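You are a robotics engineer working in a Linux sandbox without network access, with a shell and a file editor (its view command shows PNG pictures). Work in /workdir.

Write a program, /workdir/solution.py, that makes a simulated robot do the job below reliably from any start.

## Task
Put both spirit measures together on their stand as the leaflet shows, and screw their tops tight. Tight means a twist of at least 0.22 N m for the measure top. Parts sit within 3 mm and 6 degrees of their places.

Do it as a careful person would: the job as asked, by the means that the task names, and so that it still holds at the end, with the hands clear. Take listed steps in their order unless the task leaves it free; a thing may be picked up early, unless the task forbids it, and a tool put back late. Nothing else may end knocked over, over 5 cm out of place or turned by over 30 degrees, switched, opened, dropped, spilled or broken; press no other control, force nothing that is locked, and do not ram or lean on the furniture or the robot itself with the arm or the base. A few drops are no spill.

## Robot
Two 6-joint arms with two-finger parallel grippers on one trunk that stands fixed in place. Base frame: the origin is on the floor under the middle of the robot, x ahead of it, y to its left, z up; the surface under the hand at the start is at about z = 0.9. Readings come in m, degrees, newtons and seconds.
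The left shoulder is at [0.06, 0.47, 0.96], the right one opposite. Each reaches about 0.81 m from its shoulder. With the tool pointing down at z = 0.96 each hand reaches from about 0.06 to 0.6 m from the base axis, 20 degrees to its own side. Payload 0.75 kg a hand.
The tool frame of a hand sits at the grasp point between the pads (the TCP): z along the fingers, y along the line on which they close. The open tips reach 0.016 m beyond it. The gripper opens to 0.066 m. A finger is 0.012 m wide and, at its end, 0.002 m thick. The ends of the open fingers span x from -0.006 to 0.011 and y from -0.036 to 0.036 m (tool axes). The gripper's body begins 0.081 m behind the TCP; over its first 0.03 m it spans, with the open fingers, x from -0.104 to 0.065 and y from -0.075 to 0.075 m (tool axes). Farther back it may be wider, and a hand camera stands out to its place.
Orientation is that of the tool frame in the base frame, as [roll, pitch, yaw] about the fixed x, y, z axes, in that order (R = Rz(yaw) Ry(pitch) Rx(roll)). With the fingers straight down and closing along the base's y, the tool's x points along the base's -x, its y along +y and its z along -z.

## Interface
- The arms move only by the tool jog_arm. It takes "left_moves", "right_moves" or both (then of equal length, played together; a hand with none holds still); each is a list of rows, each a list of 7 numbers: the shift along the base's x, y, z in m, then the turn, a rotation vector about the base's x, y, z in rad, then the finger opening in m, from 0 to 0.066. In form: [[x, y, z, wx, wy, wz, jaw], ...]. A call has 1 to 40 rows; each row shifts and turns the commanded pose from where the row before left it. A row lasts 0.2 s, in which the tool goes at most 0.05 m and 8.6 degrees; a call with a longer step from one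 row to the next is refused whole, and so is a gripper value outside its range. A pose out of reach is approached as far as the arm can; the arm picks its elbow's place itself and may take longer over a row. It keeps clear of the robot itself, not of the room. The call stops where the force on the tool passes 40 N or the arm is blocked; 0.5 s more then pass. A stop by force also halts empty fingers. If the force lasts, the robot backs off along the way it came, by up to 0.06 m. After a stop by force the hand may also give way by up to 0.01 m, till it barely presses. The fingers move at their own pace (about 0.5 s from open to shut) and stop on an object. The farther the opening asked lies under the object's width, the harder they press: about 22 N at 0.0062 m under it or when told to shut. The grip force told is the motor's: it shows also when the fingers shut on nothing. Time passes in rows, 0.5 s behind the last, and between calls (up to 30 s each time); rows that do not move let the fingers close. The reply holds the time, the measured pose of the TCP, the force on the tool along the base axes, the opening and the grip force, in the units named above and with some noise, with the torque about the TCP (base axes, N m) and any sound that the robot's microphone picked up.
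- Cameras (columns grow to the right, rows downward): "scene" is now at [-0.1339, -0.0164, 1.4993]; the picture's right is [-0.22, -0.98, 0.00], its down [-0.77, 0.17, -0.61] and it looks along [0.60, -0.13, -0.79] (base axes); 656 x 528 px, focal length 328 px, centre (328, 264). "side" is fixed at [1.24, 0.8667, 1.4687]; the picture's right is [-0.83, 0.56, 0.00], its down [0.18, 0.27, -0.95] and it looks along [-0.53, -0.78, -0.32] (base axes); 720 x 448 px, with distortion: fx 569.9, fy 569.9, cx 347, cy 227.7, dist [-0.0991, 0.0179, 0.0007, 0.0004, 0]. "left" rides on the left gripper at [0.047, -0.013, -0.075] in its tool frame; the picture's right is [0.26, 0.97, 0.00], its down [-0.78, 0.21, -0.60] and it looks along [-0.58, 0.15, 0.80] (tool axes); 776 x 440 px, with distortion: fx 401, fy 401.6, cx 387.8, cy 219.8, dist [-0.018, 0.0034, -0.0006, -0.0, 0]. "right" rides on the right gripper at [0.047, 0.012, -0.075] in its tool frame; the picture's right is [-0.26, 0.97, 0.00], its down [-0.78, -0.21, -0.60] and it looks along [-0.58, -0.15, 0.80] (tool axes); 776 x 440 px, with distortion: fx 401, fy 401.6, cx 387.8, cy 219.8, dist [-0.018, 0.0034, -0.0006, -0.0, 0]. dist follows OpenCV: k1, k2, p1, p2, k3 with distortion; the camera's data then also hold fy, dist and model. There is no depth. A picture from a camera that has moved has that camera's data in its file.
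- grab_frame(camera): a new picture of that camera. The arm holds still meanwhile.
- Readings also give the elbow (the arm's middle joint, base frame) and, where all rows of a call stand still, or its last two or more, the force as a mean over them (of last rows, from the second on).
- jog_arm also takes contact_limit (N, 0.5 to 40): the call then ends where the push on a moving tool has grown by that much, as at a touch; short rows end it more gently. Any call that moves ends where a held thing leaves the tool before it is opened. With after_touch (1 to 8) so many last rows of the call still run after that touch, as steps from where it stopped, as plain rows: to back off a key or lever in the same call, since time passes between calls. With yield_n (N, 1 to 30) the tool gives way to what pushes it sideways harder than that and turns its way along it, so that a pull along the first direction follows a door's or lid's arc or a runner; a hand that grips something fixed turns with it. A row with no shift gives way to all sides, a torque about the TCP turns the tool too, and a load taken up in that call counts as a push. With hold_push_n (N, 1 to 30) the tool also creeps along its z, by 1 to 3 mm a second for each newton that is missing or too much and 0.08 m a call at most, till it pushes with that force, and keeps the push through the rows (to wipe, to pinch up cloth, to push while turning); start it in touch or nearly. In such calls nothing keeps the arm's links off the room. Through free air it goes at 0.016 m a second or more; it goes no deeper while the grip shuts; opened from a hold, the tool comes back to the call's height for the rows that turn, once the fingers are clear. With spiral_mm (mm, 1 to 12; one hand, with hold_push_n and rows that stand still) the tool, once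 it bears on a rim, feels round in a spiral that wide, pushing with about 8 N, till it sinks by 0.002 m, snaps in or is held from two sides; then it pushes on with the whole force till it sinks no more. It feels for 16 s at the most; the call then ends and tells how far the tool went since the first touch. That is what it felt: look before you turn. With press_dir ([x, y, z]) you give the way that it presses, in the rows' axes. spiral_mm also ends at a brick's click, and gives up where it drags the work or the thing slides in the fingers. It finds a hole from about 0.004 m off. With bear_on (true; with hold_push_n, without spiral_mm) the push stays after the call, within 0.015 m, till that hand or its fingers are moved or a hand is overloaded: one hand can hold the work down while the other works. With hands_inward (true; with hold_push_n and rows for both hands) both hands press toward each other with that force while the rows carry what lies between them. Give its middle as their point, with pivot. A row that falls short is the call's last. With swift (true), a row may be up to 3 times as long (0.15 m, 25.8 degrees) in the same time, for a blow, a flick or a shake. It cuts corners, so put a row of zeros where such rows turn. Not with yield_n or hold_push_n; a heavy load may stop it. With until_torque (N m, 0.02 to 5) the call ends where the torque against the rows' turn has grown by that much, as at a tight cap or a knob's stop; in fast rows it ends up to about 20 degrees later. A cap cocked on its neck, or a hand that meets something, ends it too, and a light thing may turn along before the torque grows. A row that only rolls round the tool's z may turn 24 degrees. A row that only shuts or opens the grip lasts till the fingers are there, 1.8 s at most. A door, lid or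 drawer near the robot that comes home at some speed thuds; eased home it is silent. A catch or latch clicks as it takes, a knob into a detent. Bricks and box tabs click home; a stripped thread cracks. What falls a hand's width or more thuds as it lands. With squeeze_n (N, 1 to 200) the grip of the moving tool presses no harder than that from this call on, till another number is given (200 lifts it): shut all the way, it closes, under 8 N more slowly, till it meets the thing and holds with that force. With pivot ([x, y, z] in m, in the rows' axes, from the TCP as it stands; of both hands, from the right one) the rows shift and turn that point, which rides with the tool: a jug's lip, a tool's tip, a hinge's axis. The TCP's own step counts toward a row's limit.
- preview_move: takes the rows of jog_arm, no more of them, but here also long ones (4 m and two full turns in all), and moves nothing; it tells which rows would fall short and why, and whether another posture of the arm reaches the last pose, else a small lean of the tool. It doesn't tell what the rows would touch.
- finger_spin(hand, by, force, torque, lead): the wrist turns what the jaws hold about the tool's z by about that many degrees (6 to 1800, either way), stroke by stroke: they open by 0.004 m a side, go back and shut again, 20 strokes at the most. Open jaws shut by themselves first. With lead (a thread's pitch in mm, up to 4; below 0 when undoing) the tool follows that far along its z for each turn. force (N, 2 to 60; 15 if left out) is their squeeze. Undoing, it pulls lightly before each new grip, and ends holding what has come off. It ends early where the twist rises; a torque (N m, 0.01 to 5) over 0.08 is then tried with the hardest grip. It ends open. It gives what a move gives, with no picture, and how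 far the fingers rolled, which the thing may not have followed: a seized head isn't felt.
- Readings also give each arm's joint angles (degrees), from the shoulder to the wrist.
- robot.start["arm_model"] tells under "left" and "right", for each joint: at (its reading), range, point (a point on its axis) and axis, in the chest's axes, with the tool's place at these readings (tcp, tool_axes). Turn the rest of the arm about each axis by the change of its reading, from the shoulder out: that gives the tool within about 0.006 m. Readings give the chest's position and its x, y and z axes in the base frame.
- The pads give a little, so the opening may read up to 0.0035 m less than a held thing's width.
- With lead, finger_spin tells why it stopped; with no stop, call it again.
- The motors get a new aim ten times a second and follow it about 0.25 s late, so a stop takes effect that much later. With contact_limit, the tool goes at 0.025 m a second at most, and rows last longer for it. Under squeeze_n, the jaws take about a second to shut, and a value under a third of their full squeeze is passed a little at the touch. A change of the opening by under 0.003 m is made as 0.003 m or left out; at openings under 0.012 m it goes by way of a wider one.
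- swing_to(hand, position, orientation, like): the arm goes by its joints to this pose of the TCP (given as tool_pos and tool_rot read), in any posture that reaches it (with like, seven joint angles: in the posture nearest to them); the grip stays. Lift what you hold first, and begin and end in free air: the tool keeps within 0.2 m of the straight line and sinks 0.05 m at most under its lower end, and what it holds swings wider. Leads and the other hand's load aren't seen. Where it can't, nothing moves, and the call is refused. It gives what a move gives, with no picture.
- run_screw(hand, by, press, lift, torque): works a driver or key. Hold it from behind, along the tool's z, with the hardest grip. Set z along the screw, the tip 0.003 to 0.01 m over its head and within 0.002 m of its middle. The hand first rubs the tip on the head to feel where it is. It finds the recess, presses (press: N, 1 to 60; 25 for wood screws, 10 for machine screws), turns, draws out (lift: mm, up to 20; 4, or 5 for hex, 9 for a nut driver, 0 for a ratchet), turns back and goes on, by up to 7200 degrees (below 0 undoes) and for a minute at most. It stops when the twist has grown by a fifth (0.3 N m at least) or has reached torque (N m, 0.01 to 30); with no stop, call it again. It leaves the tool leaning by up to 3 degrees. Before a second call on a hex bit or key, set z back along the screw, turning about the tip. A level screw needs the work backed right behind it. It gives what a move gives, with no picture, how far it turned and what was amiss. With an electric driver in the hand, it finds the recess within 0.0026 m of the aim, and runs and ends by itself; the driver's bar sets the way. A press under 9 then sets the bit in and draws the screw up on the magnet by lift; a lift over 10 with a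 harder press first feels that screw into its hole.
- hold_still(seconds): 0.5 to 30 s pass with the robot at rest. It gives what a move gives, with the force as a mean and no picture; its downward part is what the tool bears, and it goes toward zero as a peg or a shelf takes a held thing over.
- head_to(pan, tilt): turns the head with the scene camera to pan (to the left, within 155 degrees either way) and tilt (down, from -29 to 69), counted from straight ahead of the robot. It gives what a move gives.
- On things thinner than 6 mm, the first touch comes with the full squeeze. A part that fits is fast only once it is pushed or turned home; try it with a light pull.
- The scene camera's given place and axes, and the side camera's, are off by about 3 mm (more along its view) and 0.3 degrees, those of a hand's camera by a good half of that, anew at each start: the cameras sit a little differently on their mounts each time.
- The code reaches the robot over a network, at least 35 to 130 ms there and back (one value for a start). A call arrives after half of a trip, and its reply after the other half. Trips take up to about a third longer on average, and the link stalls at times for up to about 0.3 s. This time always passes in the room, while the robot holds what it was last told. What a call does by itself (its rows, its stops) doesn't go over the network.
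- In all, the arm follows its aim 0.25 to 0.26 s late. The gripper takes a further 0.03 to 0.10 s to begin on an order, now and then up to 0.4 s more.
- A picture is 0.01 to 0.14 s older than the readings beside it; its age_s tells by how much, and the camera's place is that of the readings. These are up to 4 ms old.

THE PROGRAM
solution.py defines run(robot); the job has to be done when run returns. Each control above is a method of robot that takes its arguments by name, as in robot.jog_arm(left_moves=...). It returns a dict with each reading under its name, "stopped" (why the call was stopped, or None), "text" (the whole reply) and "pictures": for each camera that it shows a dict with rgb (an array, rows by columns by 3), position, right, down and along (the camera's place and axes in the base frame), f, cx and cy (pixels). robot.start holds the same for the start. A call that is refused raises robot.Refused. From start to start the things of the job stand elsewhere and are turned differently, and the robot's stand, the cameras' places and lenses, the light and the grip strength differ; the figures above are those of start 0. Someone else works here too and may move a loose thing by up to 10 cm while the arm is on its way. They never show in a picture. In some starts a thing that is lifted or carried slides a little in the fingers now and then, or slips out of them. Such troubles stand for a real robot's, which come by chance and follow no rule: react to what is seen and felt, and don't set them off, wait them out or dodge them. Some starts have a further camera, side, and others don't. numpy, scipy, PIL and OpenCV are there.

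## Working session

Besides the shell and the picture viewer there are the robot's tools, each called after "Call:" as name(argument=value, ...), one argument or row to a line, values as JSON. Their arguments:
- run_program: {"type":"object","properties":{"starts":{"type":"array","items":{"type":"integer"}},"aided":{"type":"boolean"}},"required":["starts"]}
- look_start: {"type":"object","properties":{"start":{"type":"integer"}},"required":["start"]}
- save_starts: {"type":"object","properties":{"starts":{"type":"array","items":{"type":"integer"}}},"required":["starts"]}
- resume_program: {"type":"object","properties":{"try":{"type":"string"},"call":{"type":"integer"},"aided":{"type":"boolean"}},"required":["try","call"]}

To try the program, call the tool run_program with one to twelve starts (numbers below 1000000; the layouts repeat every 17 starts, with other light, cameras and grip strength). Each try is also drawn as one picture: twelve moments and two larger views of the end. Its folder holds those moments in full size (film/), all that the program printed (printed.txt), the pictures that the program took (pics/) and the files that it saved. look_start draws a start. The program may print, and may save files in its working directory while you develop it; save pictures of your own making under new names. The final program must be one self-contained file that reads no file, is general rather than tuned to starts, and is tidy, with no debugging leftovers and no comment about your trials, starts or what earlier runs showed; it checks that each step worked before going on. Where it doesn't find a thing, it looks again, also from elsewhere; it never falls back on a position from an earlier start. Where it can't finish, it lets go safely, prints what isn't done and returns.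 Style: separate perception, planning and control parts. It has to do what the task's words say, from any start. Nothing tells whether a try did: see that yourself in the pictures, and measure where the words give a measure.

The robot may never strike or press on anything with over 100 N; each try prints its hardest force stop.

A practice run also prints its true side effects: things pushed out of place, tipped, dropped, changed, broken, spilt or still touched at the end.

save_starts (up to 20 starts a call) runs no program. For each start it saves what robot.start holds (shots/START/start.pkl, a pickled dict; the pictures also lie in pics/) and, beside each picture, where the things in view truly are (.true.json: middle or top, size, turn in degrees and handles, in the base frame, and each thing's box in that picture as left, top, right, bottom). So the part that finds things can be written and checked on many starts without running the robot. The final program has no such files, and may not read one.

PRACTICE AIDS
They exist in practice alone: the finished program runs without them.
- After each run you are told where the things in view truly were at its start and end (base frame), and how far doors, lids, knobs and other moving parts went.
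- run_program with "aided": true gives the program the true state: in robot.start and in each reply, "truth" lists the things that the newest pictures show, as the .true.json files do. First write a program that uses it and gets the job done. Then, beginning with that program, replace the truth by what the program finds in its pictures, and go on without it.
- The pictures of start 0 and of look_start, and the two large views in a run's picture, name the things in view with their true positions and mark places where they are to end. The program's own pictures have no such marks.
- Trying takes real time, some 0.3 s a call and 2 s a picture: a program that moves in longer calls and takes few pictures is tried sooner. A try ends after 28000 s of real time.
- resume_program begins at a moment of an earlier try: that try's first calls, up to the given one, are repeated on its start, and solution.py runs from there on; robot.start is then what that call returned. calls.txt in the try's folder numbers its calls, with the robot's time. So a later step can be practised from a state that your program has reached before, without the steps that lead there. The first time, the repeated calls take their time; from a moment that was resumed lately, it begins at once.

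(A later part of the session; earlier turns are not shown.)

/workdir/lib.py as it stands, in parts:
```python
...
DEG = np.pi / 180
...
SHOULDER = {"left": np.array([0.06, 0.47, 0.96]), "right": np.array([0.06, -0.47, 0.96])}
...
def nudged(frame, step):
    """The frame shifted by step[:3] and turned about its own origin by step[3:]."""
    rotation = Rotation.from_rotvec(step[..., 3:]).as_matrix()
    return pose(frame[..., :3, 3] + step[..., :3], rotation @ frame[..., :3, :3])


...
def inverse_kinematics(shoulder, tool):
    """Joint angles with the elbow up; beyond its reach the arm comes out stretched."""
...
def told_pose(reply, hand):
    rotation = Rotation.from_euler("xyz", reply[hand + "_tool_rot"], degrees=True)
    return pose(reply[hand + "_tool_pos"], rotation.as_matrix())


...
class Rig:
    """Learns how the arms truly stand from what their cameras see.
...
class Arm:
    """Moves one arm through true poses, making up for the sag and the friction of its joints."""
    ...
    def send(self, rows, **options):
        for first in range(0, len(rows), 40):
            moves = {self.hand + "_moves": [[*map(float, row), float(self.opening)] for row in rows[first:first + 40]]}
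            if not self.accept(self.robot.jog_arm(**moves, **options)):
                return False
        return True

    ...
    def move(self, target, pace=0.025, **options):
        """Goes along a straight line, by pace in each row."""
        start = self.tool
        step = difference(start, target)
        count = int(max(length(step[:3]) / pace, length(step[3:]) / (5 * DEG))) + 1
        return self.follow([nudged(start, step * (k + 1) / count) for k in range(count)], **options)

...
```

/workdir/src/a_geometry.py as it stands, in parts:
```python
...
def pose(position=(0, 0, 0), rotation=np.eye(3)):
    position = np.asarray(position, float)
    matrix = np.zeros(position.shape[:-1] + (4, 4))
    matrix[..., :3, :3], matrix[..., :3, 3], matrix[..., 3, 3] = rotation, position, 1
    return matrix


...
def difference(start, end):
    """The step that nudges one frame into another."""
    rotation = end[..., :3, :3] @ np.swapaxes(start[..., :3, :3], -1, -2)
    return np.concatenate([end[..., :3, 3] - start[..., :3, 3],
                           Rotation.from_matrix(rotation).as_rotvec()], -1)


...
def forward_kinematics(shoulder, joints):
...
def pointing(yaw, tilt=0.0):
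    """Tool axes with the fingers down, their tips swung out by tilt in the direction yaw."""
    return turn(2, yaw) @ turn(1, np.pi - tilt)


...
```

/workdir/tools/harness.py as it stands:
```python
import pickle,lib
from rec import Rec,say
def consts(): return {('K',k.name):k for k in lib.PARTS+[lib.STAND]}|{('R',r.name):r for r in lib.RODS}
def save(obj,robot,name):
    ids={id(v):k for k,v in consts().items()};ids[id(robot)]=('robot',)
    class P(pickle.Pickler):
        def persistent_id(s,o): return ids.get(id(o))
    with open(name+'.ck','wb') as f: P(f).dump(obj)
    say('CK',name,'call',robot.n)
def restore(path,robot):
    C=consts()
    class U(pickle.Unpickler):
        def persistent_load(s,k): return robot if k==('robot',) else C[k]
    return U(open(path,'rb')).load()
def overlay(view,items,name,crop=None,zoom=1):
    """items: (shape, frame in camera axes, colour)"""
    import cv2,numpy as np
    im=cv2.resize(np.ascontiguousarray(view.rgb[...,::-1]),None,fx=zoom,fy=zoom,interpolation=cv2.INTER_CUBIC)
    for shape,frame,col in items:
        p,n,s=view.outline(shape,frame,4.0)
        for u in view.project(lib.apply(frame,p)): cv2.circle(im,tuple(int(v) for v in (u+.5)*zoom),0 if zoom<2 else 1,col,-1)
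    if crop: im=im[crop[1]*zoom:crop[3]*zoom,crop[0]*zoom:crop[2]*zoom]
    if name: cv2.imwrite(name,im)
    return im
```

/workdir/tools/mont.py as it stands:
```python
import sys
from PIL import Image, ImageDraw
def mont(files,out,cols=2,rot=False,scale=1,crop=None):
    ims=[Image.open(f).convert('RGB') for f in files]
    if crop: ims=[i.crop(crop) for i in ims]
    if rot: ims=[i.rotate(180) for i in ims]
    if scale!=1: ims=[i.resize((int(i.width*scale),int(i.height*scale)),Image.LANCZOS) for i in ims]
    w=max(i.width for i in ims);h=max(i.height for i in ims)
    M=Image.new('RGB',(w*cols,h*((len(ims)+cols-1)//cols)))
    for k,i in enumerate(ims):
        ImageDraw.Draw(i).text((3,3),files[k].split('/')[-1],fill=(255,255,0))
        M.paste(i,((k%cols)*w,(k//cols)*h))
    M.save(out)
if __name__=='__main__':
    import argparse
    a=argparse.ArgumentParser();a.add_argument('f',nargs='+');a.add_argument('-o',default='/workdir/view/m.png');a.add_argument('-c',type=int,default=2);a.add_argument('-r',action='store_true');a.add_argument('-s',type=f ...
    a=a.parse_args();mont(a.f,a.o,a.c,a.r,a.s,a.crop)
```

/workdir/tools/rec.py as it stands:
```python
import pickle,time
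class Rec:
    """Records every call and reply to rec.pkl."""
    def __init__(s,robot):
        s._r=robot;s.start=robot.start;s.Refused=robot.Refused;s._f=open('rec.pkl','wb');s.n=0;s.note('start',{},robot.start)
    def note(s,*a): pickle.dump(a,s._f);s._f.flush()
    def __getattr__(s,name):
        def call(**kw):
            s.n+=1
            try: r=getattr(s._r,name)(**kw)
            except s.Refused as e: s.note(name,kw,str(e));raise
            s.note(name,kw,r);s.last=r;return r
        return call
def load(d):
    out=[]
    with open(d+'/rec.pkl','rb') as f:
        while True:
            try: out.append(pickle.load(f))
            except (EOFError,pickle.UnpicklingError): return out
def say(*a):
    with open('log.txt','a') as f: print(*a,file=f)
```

View /workdir/view/m.png

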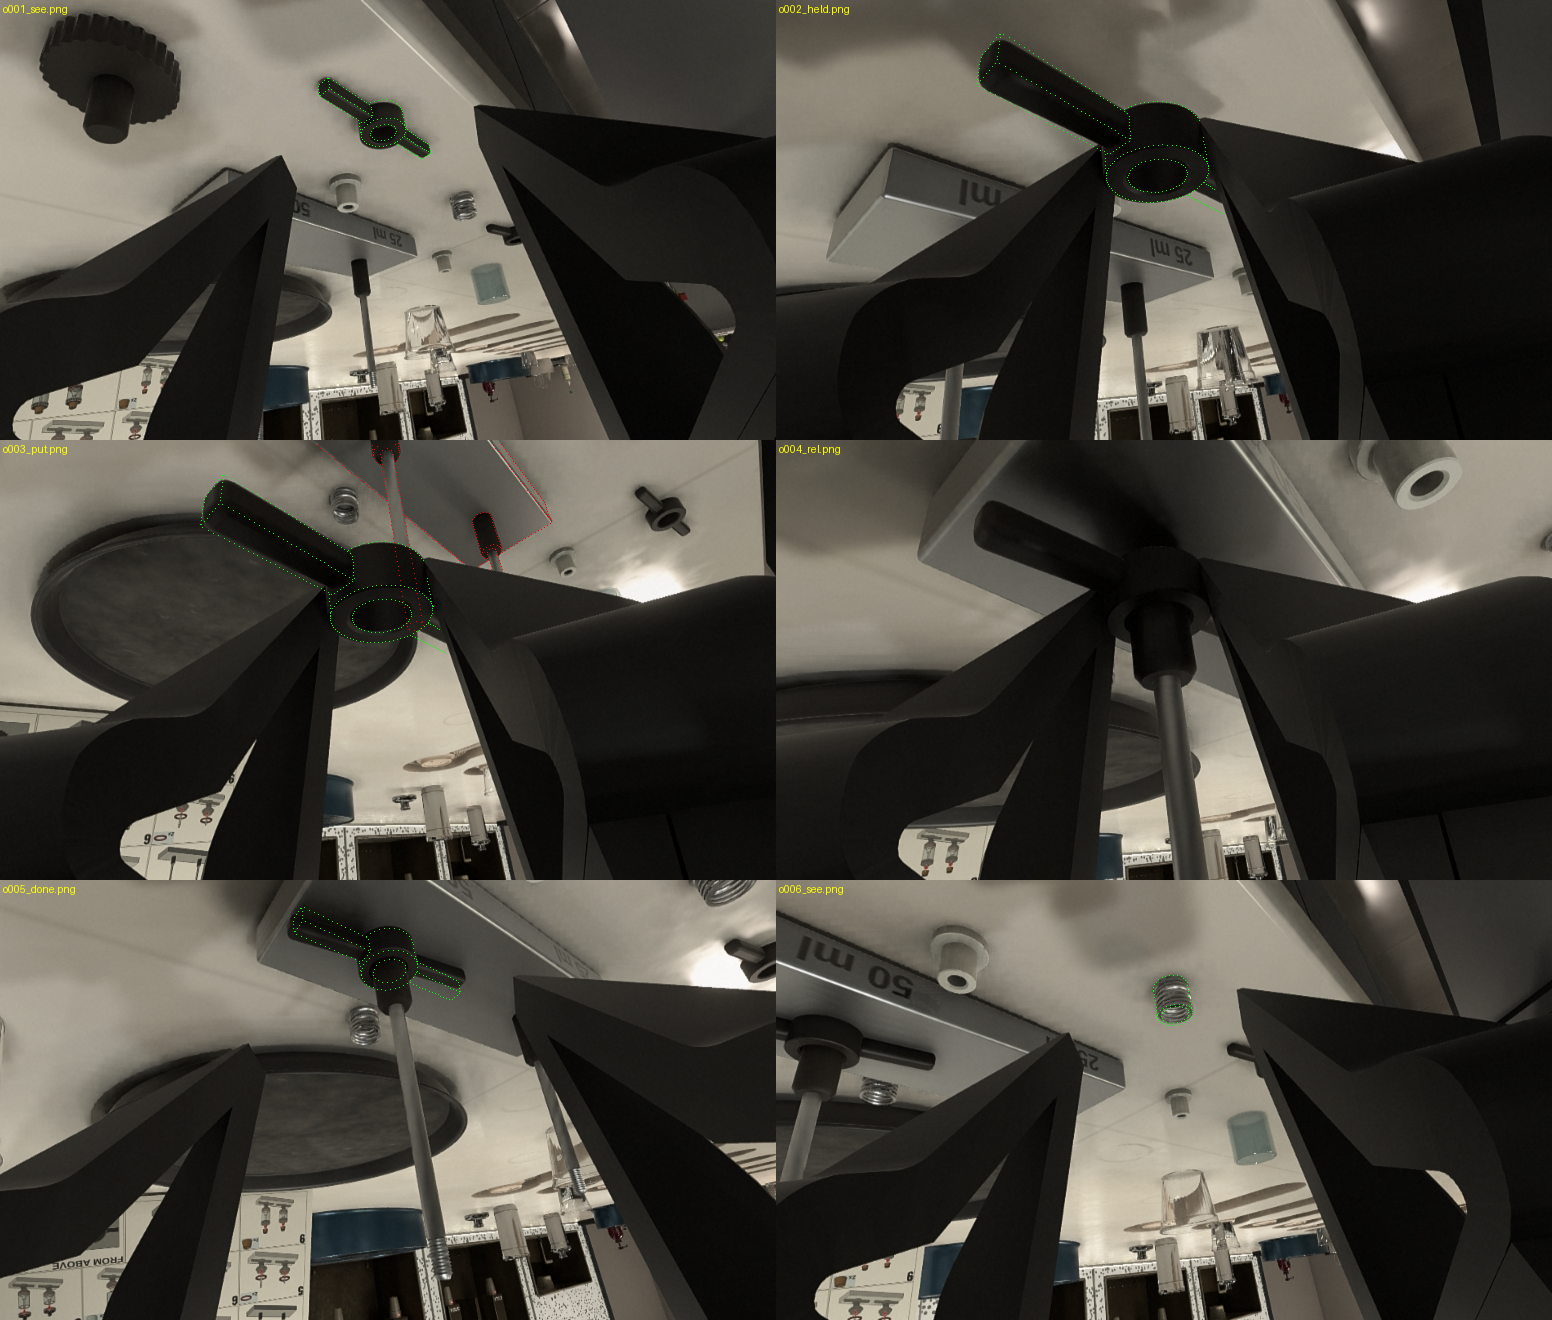

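```bash
cd /workdir; cat > tools/jl.py <<'E'
import sys; sys.path[:0]=['/workdir','/workdir/tools']
from rec import load
from lib import *
np.set_printoptions(precision=1,suppress=True,linewidth=200,formatter={'float':lambda v:f'{v:6.1f}'})
def trace(d,h):
    R=load(d);cmd=told_pose(R[0][2],h);out=[];S=SHOULDER[h];q=inverse_kinematics(S,cmd);c=q
    for i,(n,kw,r) in enumerate(R):
        if isinstance(r,str) or h+'_tool_pos' not in r: continue
        rows=kw.get(h+'_moves',[])
        for row in rows: cmd=nudged(cmd,np.array(row[:6]))
        if r.get('stopped') or 'hold_push_n' in kw or n=='finger_spin': cmd=told_pose(r,h)
        q2=inverse_kinematics(S,told_pose(r,h));c2=inverse_kinematics(S,cmd)
        out.append((i,len(rows),r['clock'],(c2-c)*1e3,(q2-q)*1e3,(c2-q2)*1e3,q2));q=q2;c=c2
    return out
if __name__=='__main__':
    for i,n,t,dc,dq,e,q in trace(sys.argv[1],sys.argv[2]):
        if int(sys.argv[3])<=i<=int(sys.argv[4]): print(f'{i:3d} {n:2d} {t:6.1f}',dc[:5],dq[:5],e[:5])
E
python3 tools/jl.py runs/014_start0 right 31 52; python3 tools/jl.py runs/014_start0 right 68 84;  python3 tools/jl.py runs/014_start0 right 101 108
```

```text
 31 21   95.7 [ 999.7  153.0  485.6   26.7 -1158.4] [1012.9  145.7  478.7   46.1 -1140.9] [  12.7   15.7   10.5  -35.9  -24.6]
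 33  5   97.4 [  -8.4  370.9 -200.4  -27.7 -185.5] [  -6.5  366.6 -168.1   -9.8 -199.3] [  10.8   20.0  -21.8  -53.9  -10.8]
 34  2   98.4 [   8.1   36.2   19.4  -12.1  -49.9] [   4.1   37.9   -1.9  -12.1  -38.3] [  14.7   18.4   -0.5  -53.8  -22.4]
 35  2   99.4 [  -6.1    7.4   19.1    4.0  -28.4] [   0.2    9.7   13.0    0.7  -27.7] [   8.4   16.1    5.5  -50.5  -23.0]
 36  1  100.2 [   0.0   -0.0    0.0   -9.1   18.0] [  -0.6   -0.8    6.9   -0.1   -2.8] [   9.1   16.8   -1.3  -59.6   -2.2]
 37  2  102.7 [   0.0    0.0    0.0    0.0    0.0] [  -2.0   -1.6    2.6   -1.7   -1.2] [  11.0   18.4   -3.9  -57.9   -1.0]
 38  4  104.1 [   0.0  -91.3  -78.9   -5.4  134.1] [  -0.3  -55.9  -63.4  -18.0  135.0] [  11.4  -16.9  -19.3  -45.3   -1.9]
 40 10  106.8 [-279.6   50.7 -490.8  142.7  522.2] [-274.3   29.9 -506.1  115.7  534.4] [   6.0    3.8   -4.0  -18.2  -14.1]
 42  4  108.5 [  48.9  161.6 -204.2  -37.4   30.9] [  43.4  164.5 -207.1  -29.9   33.8] [  11.6    1.0   -1.0  -25.6  -17.0]
 43  2  109.5 [   0.6  -30.6   45.5   -3.2  -41.5] [   1.7    1.3   27.4   -1.7  -31.9] [  10.4  -31.0   17.0  -27.2  -26.6]
 44  1  110.3 [  -0.0    0.0    0.0   -4.8   16.8] [   0.6   -0.6    8.2   -6.6    3.9] [   9.8  -30.4    8.8  -25.4  -13.8]
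 45  1  111.1 [   0.0   -0.0   -0.0    3.3  -11.3] [   1.7    0.1   -0.3   -4.0   -2.9] [   8.1  -30.5    9.1  -18.0  -22.2]
 46  4  112.5 [   0.0   -0.4   16.9    0.6  -16.4] [  -0.1   -0.2   14.8    6.4  -19.0] [   8.2  -30.7   11.2  -23.8  -19.5]
 47 19  116.9 [  -8.3   62.4  263.2   24.3 -301.4] [  -7.1   18.6  271.2   27.5 -300.2] [   7.0   13.1    3.2  -27.0  -20.7]
 48  1  117.6 [  -0.0   -0.0   -0.0   10.1  -11.7] [  -1.0    3.0    2.0    7.5  -12.5] [   8.1   10.1    1.1  -24.4  -19.9]
 49  1  118.4 [   0.0   -0.0    0.0    6.3   -1.8] [  -0.6    0.5   -0.2   13.4   -0.1] [   8.7    9.6    1.4  -31.4  -21.7]
 50  1  119.2 [   0.0   -0.0    0.0   -8.0   -1.3] [  -2.9   -0.2    1.0    1.8   -0.5] [  11.5    9.8    0.4  -41.3  -22.5]
 51  1  119.9 [  -0.0    0.0    0.0    5.5   -1.6] [  -0.3    0.2    0.5    0.3   -0.6] [  11.9    9.6   -0.1  -36.0  -23.5]
 52  8  122.1 [   0.0   12.2   26.3    5.3  -38.1] [   2.4   10.4   21.8    1.2  -38.0] [   9.5   11.5    4.3  -31.9  -23.7]
 68  4  160.5 [  -0.0  -70.8  -79.4    9.6  113.9] [   7.3  -26.8  -71.0   26.1  123.3] [  -1.4  -26.8  -23.6    0.7   -7.6]
 70 12  163.6 [-295.9 -437.5  187.8   63.2  165.9] [-290.7 -445.7  163.3   58.4  170.8] [  -6.6  -18.6    0.9    5.5  -12.5]
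 72  4  165.1 [  11.6  186.0 -175.8  -17.3   14.6] [   3.6  150.9 -152.0   -9.1   10.2] [   1.4   16.5  -22.9   -2.7   -8.1]
 73  2  166.1 [   3.0    9.8   25.3   -5.4  -33.4] [   5.8   12.0    1.4  -13.6  -18.4] [  -1.4   14.3    1.0    5.5  -23.1]
 74  1  166.9 [   0.0    0.0   -0.0    3.4   16.8] [  -0.7    1.0    4.1    6.0    2.4] [  -0.7   13.3   -3.1    2.9   -8.7]
 75  1  167.7 [  -0.0   -0.0   -0.0   -6.5    2.6] [   0.8    0.9   -0.1   -0.8    2.7] [  -1.5   12.4   -3.0   -2.8   -8.8]
 76  1  168.4 [   0.0   -0.0    0.0   -4.9    0.4] [   0.9    0.3    0.8  -13.6    4.7] [  -2.4   12.1   -3.8    5.8  -13.1]
 77  1  169.2 [  -0.0    0.0   -0.0    9.0  -12.9] [  -0.8   -0.1    1.4   10.1   -4.0] [  -1.6   12.1   -5.2    4.7  -22.0]
 78  5  170.8 [  -0.0    1.2   23.4   -3.3  -24.6] [   0.8   -0.1   20.1   -0.7  -26.8] [  -2.3   13.5   -1.9    2.2  -19.8]
 79 19  175.2 [  -8.7   60.6  241.7    7.1 -304.9] [  -8.2   56.8  246.7    5.9 -306.5] [  -2.8   17.3   -7.0    3.3  -18.1]
 80  1  175.9 [   0.0    0.0   -0.0   16.0   -6.2] [  -0.4    0.9    2.0   15.2   -7.2] [  -2.4   16.4   -9.0    4.2  -17.1]
 81  1  176.7 [  -0.0   -0.0   -0.0    2.6   -2.2] [   0.2    0.2    0.9   -0.2   -1.0] [  -2.6   16.2   -9.8    7.0  -18.2]
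 82  1  177.5 [   0.0   -0.0   -0.0    2.0   -2.5] [   0.7    0.4    1.0    2.9   -9.8] [  -3.3   15.9  -10.8    6.2  -11.0]
 83  1  178.3 [  -0.0    0.0   -0.0   -6.9   13.7] [  -0.5   -0.6    1.1   -3.3    9.6] [  -2.8   16.5  -12.0    2.6   -6.9]
 84  5  179.8 [   0.0    8.0   12.8    2.2  -28.8] [   0.3    8.3    7.1    4.2  -20.4] [  -3.1   16.1   -6.3    0.6  -15.3]
102  4  205.1 [ -23.1  208.4 -357.0    8.3  139.7] [ -18.8  208.3 -353.8    5.5  138.2] [  -6.0   16.9  -32.0    6.6    0.2]
103  2  206.0 [   5.7  -41.8   64.9    2.8  -48.7] [  -0.4   -3.0   34.1    9.0  -30.5] [   0.2  -22.0   -1.2    0.4  -18.0]
104  1  206.8 [  -0.0   -0.0   -0.0   -6.6   16.2] [   2.9   -6.2   14.2   -6.0    0.4] [  -2.7  -15.7  -15.4   -0.2   -2.2]
105  1  207.6 [  -0.0    0.0   -0.0   -4.1  -11.7] [   2.0   -1.8    3.5   -5.3   -2.0] [  -4.6  -13.9  -18.9    1.0  -11.8]
106  1  208.4 [  -0.0    0.0   -0.0   -3.1   -4.6] [  -0.1    0.4   -2.3   -1.6   -0.1] [  -4.5  -14.3  -16.7   -0.5  -16.4]
107  1  209.2 [   0.0    0.0   -0.0   -1.2   -3.0] [   0.7    0.7   -1.5   -0.1    0.9] [  -5.2  -15.1  -15.1   -1.6  -20.2]
108  5  210.8 [   0.0  -10.1   40.5    0.1  -30.4] [   0.1  -16.7   28.9    0.0  -29.8] [  -5.3   -8.5   -3.6   -1.5  -20.7]
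```

```bash
cd /workdir; python3 - <<'E'
import sys; sys.path[:0]=['/workdir','/workdir/tools']
from rec import load
R=load('runs/014_start0')
for i,(n,kw,r) in enumerate(R):
    if 'spiral_mm' in kw:
        print(i,R[i-1][2]['clock'],r['clock'],r['stopped'],[k for k in r if not k.startswith(('left','right'))]);print([l for l in r['text'].split('\n') if not l.startswith('left')])
        print(R[i-1][2]['right_tool_pos'],R[i+1][2]['right_tool_pos'],R[i+1][2]['right_wrist_force'])
for i in range(73,79): print(R[i][2]['right_joint angles'],R[i][2]['right_tool_pos'],R[i][2]['right_tool_rot'],R[i][1]['right_moves'][0])
E
python3 tools/mont.py runs/014_start0/o00[789]*.png runs/014_start0/o01[234]*.png -c 3 -s 0.66
```

```text
53 122.1 141.3 None ['stopped', 'text', 'clock', 'the right tool went since the first touch', 'chest position', 'chest axes', 'head pan, tilt', 'truth', 'pictures']
['clock: 141.3', 'right_tool_pos: [0.3905, -0.0832, 0.9397]', 'right_tool_rot: [-175.4, 28.0, -112.9]', 'right_wrist_force: [9.2, 9.8, 7.1]', 'right_mean force: [0.47, -1.73, 6.78]', 'right_torque: [-0.12, 0.15, -0.03]', 'right_finger_gap: 0.0233', 'right_grasp_force: 10.7', 'right_joint angles: [47.7, 15.8, 0.0, 97.2, 7.2, 39.3, -22.7]', 'right_elbow: [0.153, -0.367, 1.233]', "right joints allow a turn about the tool's z of: [190.0, -150.0]", 'the right tool went since the first touch: [-0.0021, -0.0006, 0.0]', 'chest position: [-0.0, -0.0, 0.96]', 'chest axes: [[1.0, 0.0, 0.0], [0.0, 1.0, -0.0001], [0.0, 0.0001, 1.0]]', 'head pan, tilt: [-0.1, 48.0]']
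[0.393, -0.0827, 0.9657] [0.387, -0.0865, 0.9431] [5.1, 6.3, -8.5]
109 210.8 222.7 None ['stopped', 'text', 'clock', 'the right tool went since the first touch', 'chest position', 'chest axes', 'head pan, tilt', 'truth', 'pictures']
['clock: 222.7', 'right_tool_pos: [0.3907, -0.0837, 0.9942]', 'right_tool_rot: [-177.1, 8.7, -126.0]', 'right_wrist_force: [6.1, 8.2, 2.1]', 'right_mean force: [5.9, 7.18, 4.66]', 'right_torque: [-0.16, 0.08, 0.05]', 'right_finger_gap: 0.0326', 'right_grasp_force: 10.4', 'right_joint angles: [50.3, 24.4, 0.0, 68.8, -2.4, 77.9, -3.1]', 'right_elbow: [0.1741, -0.3329, 1.2091]', "right joints allow a turn about the tool's z of: [170.0, -170.0]", 'the right tool went since the first touch: [-0.0022, -0.0013, -0.0877]', 'chest position: [0.0001, -0.0, 0.96]', 'chest axes: [[1.0, 0.0, -0.0001], [0.0, 1.0, -0.0001], [0.0001, 0.0001, 1.0]]', 'head pan, tilt: [-0.1, 48.0]']
[0.3932, -0.0821, 1.0817] [0.3907, -0.0838, 0.9837] [2.7, 4.7, 5.5]
[50.4, 6.9, 0.0, 84.9, -2.7, 54.3, -3.4] [0.3888, -0.0849, 1.076] [-174.5, 33.7, -123.7] [0.00027713547212043776, 0.0010073226462170015, -0.007435688650124117, -0.004812738774196462, -0.0026298791260869537, 0.00594061308945587, 0.0]
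[50.4, 6.9, 0.0, 85.1, -2.5, 54.5, -3.4] [0.3877, -0.0853, 1.0735] [-174.9, 33.3, -123.9] [-0.002139381427059772, -0.0018424038940372811, -0.001895302952398037, -0.010802897665882496, 0.013243739247933551, -0.0006799958473974267, 0.0]
[50.4, 6.9, 0.0, 85.2, -2.5, 54.5, -3.4] [0.3873, -0.0854, 1.0728] [-174.9, 33.1, -123.9] [0.0005472245704478684, -0.001014377047239362, -0.0002413427382688127, -0.00569256951165743, -0.0028668043431085925, -0.000858088304900448, 0.0]
[50.4, 6.9, 0.0, 85.3, -3.2, 54.8, -3.3] [0.3881, -0.0872, 1.0719] [-174.1, 32.7, -123.5] [0.000566807717353901, -0.0005620589140733767, -9.808663839594445e-06, -0.0025563708716957725, -0.002546934704960092, -0.0017783649532942152, 0.0]
[50.4, 7.0, 0.0, 85.3, -2.7, 54.7, -3.3] [0.3874, -0.0861, 1.0717] [-174.7, 32.9, -123.8] [0.0002057150468028901, 0.0026158527703800533, 0.0013639470201909365, 0.015094284999596369, -0.0019117732264568325, 0.001389933566007643, 0.0]
[50.4, 7.0, 0.0, 86.4, -2.6, 53.1, -3.3] [0.3876, -0.0852, 1.0665] [-174.7, 33.3, -123.8] [6.423947578493294e-05, -8.057652550341743e-05, -0.0018648678175221534, 2.024972705783734e-05, -3.933801354224863e-05, -0.0008752946935697304, 0.0]
```

View /workdir/view/m.png

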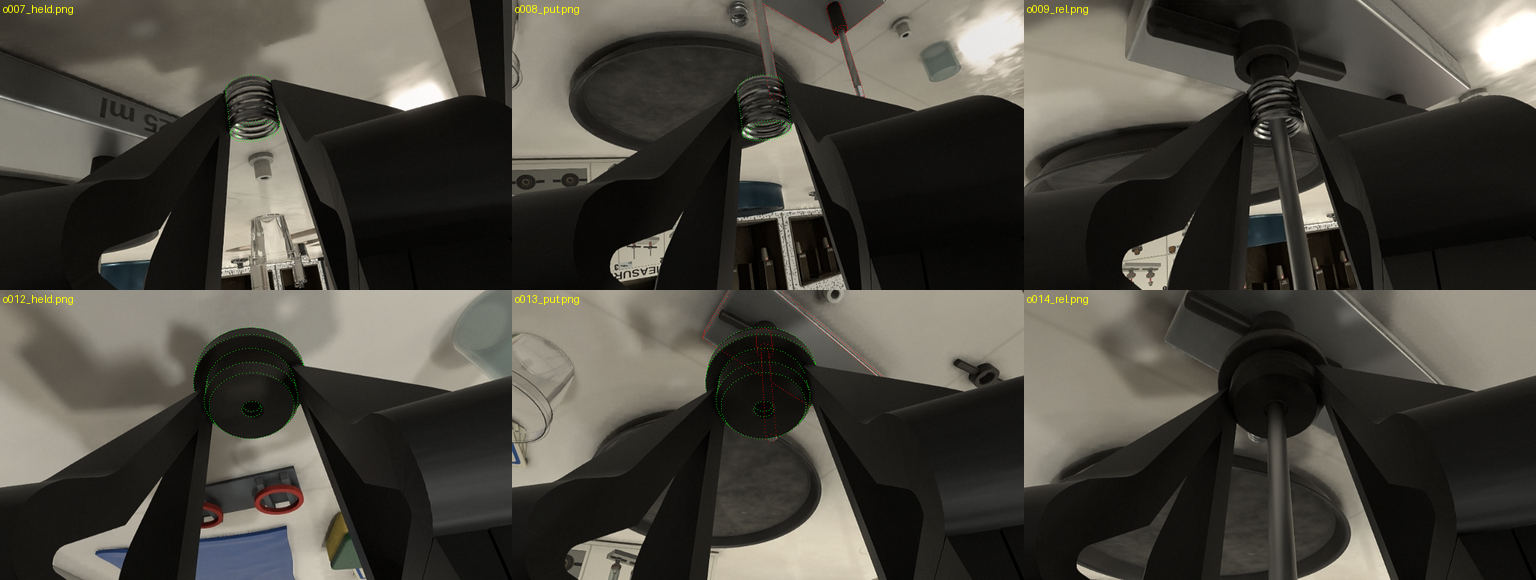

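```bash
cd /workdir; cat > solution.py <<'E'
import sys; sys.path[:0]=['/workdir','/workdir/tools']
from exp import *
def run(robot):
    robot=Rec(robot);rig=Rig(robot.start);a=Arm(robot,rig,'right');S=SHOULDER['right']
    a.move(pose((.33,-.12,1.08),pointing(50*DEG,10*DEG)),rest=5)
    def step(dq,wig=None,rest=3):
        c=inverse_kinematics(S,a.command)+np.array(dq)*1e-3;T=forward_kinematics(S,c);q=a.joints;rows=[]
        if wig is not None:
            M=forward_kinematics(S,c+np.array(wig)*1e-3);rows.append(difference(a.command,M));a.command=M
        rows.append(difference(a.command,T));a.command=T;a.send(rows+[np.zeros(6)]*rest);return (a.joints-q)*1e3
    for name,dq,wig in (('zero',[0]*6,None),('q4',[0,0,0,2,0,0],None),('q4w',[0,0,0,2,0,0],[0,0,0,0,0,50]),('wig',[0]*6,[0,0,0,0,0,50]),('q5',[0,0,0,0,2,0],None),('q5w',[0,0,0,0,2,0],[0,0,0,0,0,50]),('q1',[1,0,0,0,0,0],None),('q3',[0,0,1.5,0,0,0],None)):
        D=np.array([step(dq,wig) for k in range(6 if name=='zero' else 14)])
        say(name);[say('  ',j+1,' '.join(f'{v:5.1f}' for v in D[:,j])) for j in range(6)]
E
```

```text
(no output)
```

Call:
run_program(
  starts=[0],
  aided=true,
)

```text
start 0: the program ran to its end; ended at 156 s after 105 calls; force stops 0; side effects: none; picture: runs/015_start0/film.png
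truly, at the start (base frame, m): measure stand middle [0.395, -0.03, 0.976], turned -90.0 degrees; push bar middle [0.273, -0.088, 0.906], turned 91.0 degrees; spring middle [0.292, 0.034, 0.909], turned -45.0 degrees; valve body middle [0.406, -0.276, 0.913], turned 10.0 degrees; seal ring middle [0.446, -0.445, 0.915], turned -83.0 degrees; plunger middle [0.331, -0.056, 0.91], turned -19.0 degrees; short chamber middle [0.373, 0.24, 0.921], turned -84.0 degrees; cork collar middle [0.421, -0.34, 0.91], turned 56.0 degrees; push bar middle [0.295, 0.147, 0.906], turned 103.0 degrees; spring middle [0.458, -0.049, 0.909], turned 164.0 degrees; valve body middle [0.299, -0.445, 0.913], turned 28.0 degrees; seal ring middle [0.455, -0.52, 0.915], turned -83.0 degrees; plunger middle [0.375, 0.136, 0.91], turned 156.0 degrees; tall chamber middle [0.318, -0.314, 0.934], turned -174.0 degrees; cork collar middle [0.373, -0.537, 0.91], turned 13.0 degrees; measure top middle [0.321, -0.196, 0.918], turned 18.0 degrees
truly, at the end (base frame, m): measure stand middle [0.395, -0.03, 0.976], turned -90.0 degrees; push bar middle [0.273, -0.088, 0.906], turned 91.0 degrees; spring middle [0.292, 0.034, 0.909], turned -45.0 degrees; valve body middle [0.406, -0.276, 0.913], turned 10.0 degrees; seal ring middle [0.446, -0.445, 0.915], turned -83.0 degrees; plunger middle [0.331, -0.056, 0.91], turned -19.0 degrees; short chamber middle [0.373, 0.24, 0.921], turned -84.0 degrees; cork collar middle [0.421, -0.34, 0.91], turned 56.0 degrees; push bar middle [0.295, 0.147, 0.906], turned 103.0 degrees; spring middle [0.458, -0.049, 0.909], turned 164.0 degrees; valve body middle [0.299, -0.445, 0.913], turned 28.0 degrees; seal ring middle [0.455, -0.52, 0.915], turned -83.0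 degrees; plunger middle [0.375, 0.136, 0.91], turned 156.0 degrees; tall chamber middle [0.318, -0.314, 0.934], turned -174.0 degrees; cork collar middle [0.373, -0.537, 0.91], turned 13.0 degrees; measure top middle [0.321, -0.196, 0.918], turned 18.0 degrees
```

```bash
cd /workdir; cat runs/015_start0/log.txt
```

```text
zero
   1  -0.2  -0.0  -0.1   0.0  -1.0   0.3
   2  -0.5   1.2  -0.4   0.7  -0.4   1.8
   3   2.3  -0.8   1.9  -0.5   1.6  -2.0
   4   0.0   0.1   0.0   0.1   1.9   0.0
   5  -1.9   1.4  -1.5   1.5  -1.2   1.9
   6  -0.2  -0.0  -0.2   0.0  -1.1   0.3
q4
   1   0.0   0.3  -0.4   0.2  -0.0  -0.2   0.0   0.3  -0.1   0.0   0.0   0.0  -0.1  -0.3
   2  -0.1  -0.0   0.1  -0.3   1.2  -0.1  -0.1   0.3  -0.4  -0.1   1.2   0.0  -1.1  -0.1
   3   0.8   0.7   2.1   1.5  -1.2   1.6   1.1  -0.5   1.2   1.1  -0.4   0.0   2.3   0.8
   4   0.0  -0.1   5.3  -0.0   0.1   5.0   0.0   3.5   0.0   0.0   5.3   0.0   5.0   0.1
   5  -0.7  -0.7  -4.1  -1.1   1.7  -1.7  -1.0   1.8  -0.8  -1.0   0.8   0.0  -1.4  -0.7
   6  -0.0   0.3  -0.8   0.2   0.0   1.2  -0.0   0.1  -0.2  -0.0  -0.3   0.0   1.3  -0.4
q4w
   1  -0.3  -0.1  -0.2   0.5  -0.3  -0.3  -0.0  -0.6   0.3   0.2  -0.2  -0.0  -0.8   0.6
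   2   0.9   0.5   0.1  -1.3  -0.2   1.1   1.2   0.1  -0.3   0.2  -0.8   0.3  -0.2  -0.1
   3  -0.6  -1.2   0.3   2.2   0.7  -1.3  -1.2  -0.1   0.5  -0.6   1.2  -0.0   0.8   0.1
   4   3.6   3.2   3.3   1.9   1.8   1.3   2.0   2.1   1.2   0.2   3.0   0.8   3.6  -0.6
   5   1.4   0.6  -0.6  -0.9  -0.5   1.7   0.1   0.0  -0.4   0.5  -0.8   0.1  -0.6  -0.3
   6  -0.5   1.5   1.3  -1.4  -0.5   3.2  -1.9  -2.5   3.6  -1.5   3.0  -5.3  -1.1   4.1
wig
   1  -0.3   0.2  -0.7  -0.0   0.4  -0.6  -0.1   0.7  -0.9   0.3   0.2   0.3  -0.7  -0.5
   2   1.8   0.1   0.2  -0.4  -0.8   1.5  -0.3   0.1   0.1  -0.2   0.1   0.1   0.3  -0.0
   3  -2.2  -0.2  -0.2   0.5   1.2  -2.4   1.1   0.1  -0.0   0.1  -0.2  -0.5  -0.6   0.3
   4   3.3   0.2   1.9  -0.3  -1.3   1.6   0.0  -1.6   1.6  -2.1   0.2  -0.1   1.9   0.3
   5   1.9   0.2  -0.0  -0.3  -1.9   2.6  -0.8  -0.1  -0.2  -0.1   0.2   0.3   0.3  -0.2
   6   1.4  -1.5  -0.8   1.7  -3.1   1.2  -0.2  -0.9   0.7   2.1  -1.5   0.4  -0.8  -2.2
q5
   1   0.0   0.0  -0.3   0.7   0.2   0.0   0.2  -1.3   0.1   1.0   0.2  -0.8   0.1  -0.2
   2  -0.6   0.7  -1.1   0.7  -0.2  -0.5   1.0  -1.0  -0.5  -0.2   1.0   0.8   0.3  -1.0
   3   1.5  -0.5   1.9  -0.1   0.3   1.1  -1.2   1.3   1.4   0.2  -1.2  -1.3  -1.1   1.2
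   4  -0.0   0.1   0.0  -4.9  -0.0  -0.0   0.0   5.2  -3.1  -1.9   0.0   2.2  -0.0  -0.0
   5  -0.9   1.5  -0.7   4.8  -0.1  -0.5   1.9  -0.5   4.5  -0.0   1.9  10.9   0.8  -1.9
   6  -0.0   0.1  -0.3  -0.4   0.2   0.0   0.3   0.1  -1.1   1.1   0.3  -0.2   0.2  -0.3
q5w
   1   0.6  -1.1  -0.0  -0.1   0.2  -0.7  -0.5   0.0   0.1  -0.2  -0.1   0.4  -0.1   1.4
   2   1.0  -0.5   0.5  -0.3  -0.2  -0.6   0.1  -0.1   1.1   0.6  -0.3   0.0  -0.4  -0.1
   3  -1.2   0.9  -1.1   0.4   0.6  -0.1  -0.4   0.1  -1.3  -0.4   0.1  -0.4   1.0  -1.1
   4  -0.2   2.5   0.0   0.0  -0.4  -1.0   1.4   0.4   0.2  -1.7  -0.5   0.3   1.4  -3.2
   5   1.8   6.8   0.5  -0.1  -0.7   8.0   0.0   0.2   2.1   6.7  -0.1   0.6  -0.9   8.3
   6   2.5  -4.1  -0.0  -0.2   3.6  -3.6   2.9  -3.5  -1.5   2.0   5.1  -3.1   3.3   0.3
q1
   1  -0.0   0.6   0.2   0.2   0.1   2.6   0.3   2.6   0.1   0.2   2.7   2.7   0.2   1.3
   2   0.6   0.8   0.2  -0.3   0.4  -0.7   0.1   0.5   0.3  -1.0   0.5   0.1   1.0  -0.2
   3  -1.5  -2.1   0.1   1.4  -1.3   0.3  -0.1  -0.1  -0.8   1.5  -1.0  -0.1  -0.8   1.0
   4   0.0   0.1   0.3  -0.0   0.2  -0.1  -0.0  -0.1  -0.0  -0.1   0.1  -0.1   0.0   0.0
   5   0.9   1.4  -0.0  -1.1   0.9   0.4   0.0  -0.5   0.4  -2.2   0.6  -0.0   1.5  -0.7
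   6   0.0  -1.1  -3.3   0.1  -1.6   0.9   0.3   0.9   0.2   0.0  -0.7   0.9   0.3  -0.5
q3
   1   0.1   0.0   0.4   0.1   0.7   0.0  -0.5  -0.1   0.2   0.9   0.5   0.2   0.3  -0.1
   2  -0.2  -0.1  -0.5  -0.3   1.0  -0.6   0.1  -1.4   1.0  -0.5   1.1  -0.8   0.6   0.8
   3   0.6   0.8   1.7   7.0  -0.8   1.8   0.3   3.3  -1.2   1.3  -0.9   2.5   2.0   0.9
   4   0.2   0.0  -0.0   0.1  -1.8  -0.0   5.2  -3.3   0.0  -1.8   0.0  -0.0   0.1   0.2
   5  -0.3  -0.7  -1.2  -5.0   1.6  -1.2   1.1   0.1   1.9  -0.8   1.5  -1.7   0.9   5.3
   6  -1.6  -0.0   0.3  -0.3   0.8  -0.0   1.2  -1.8   0.3   0.9   0.6   0.1   0.3   0.3
```

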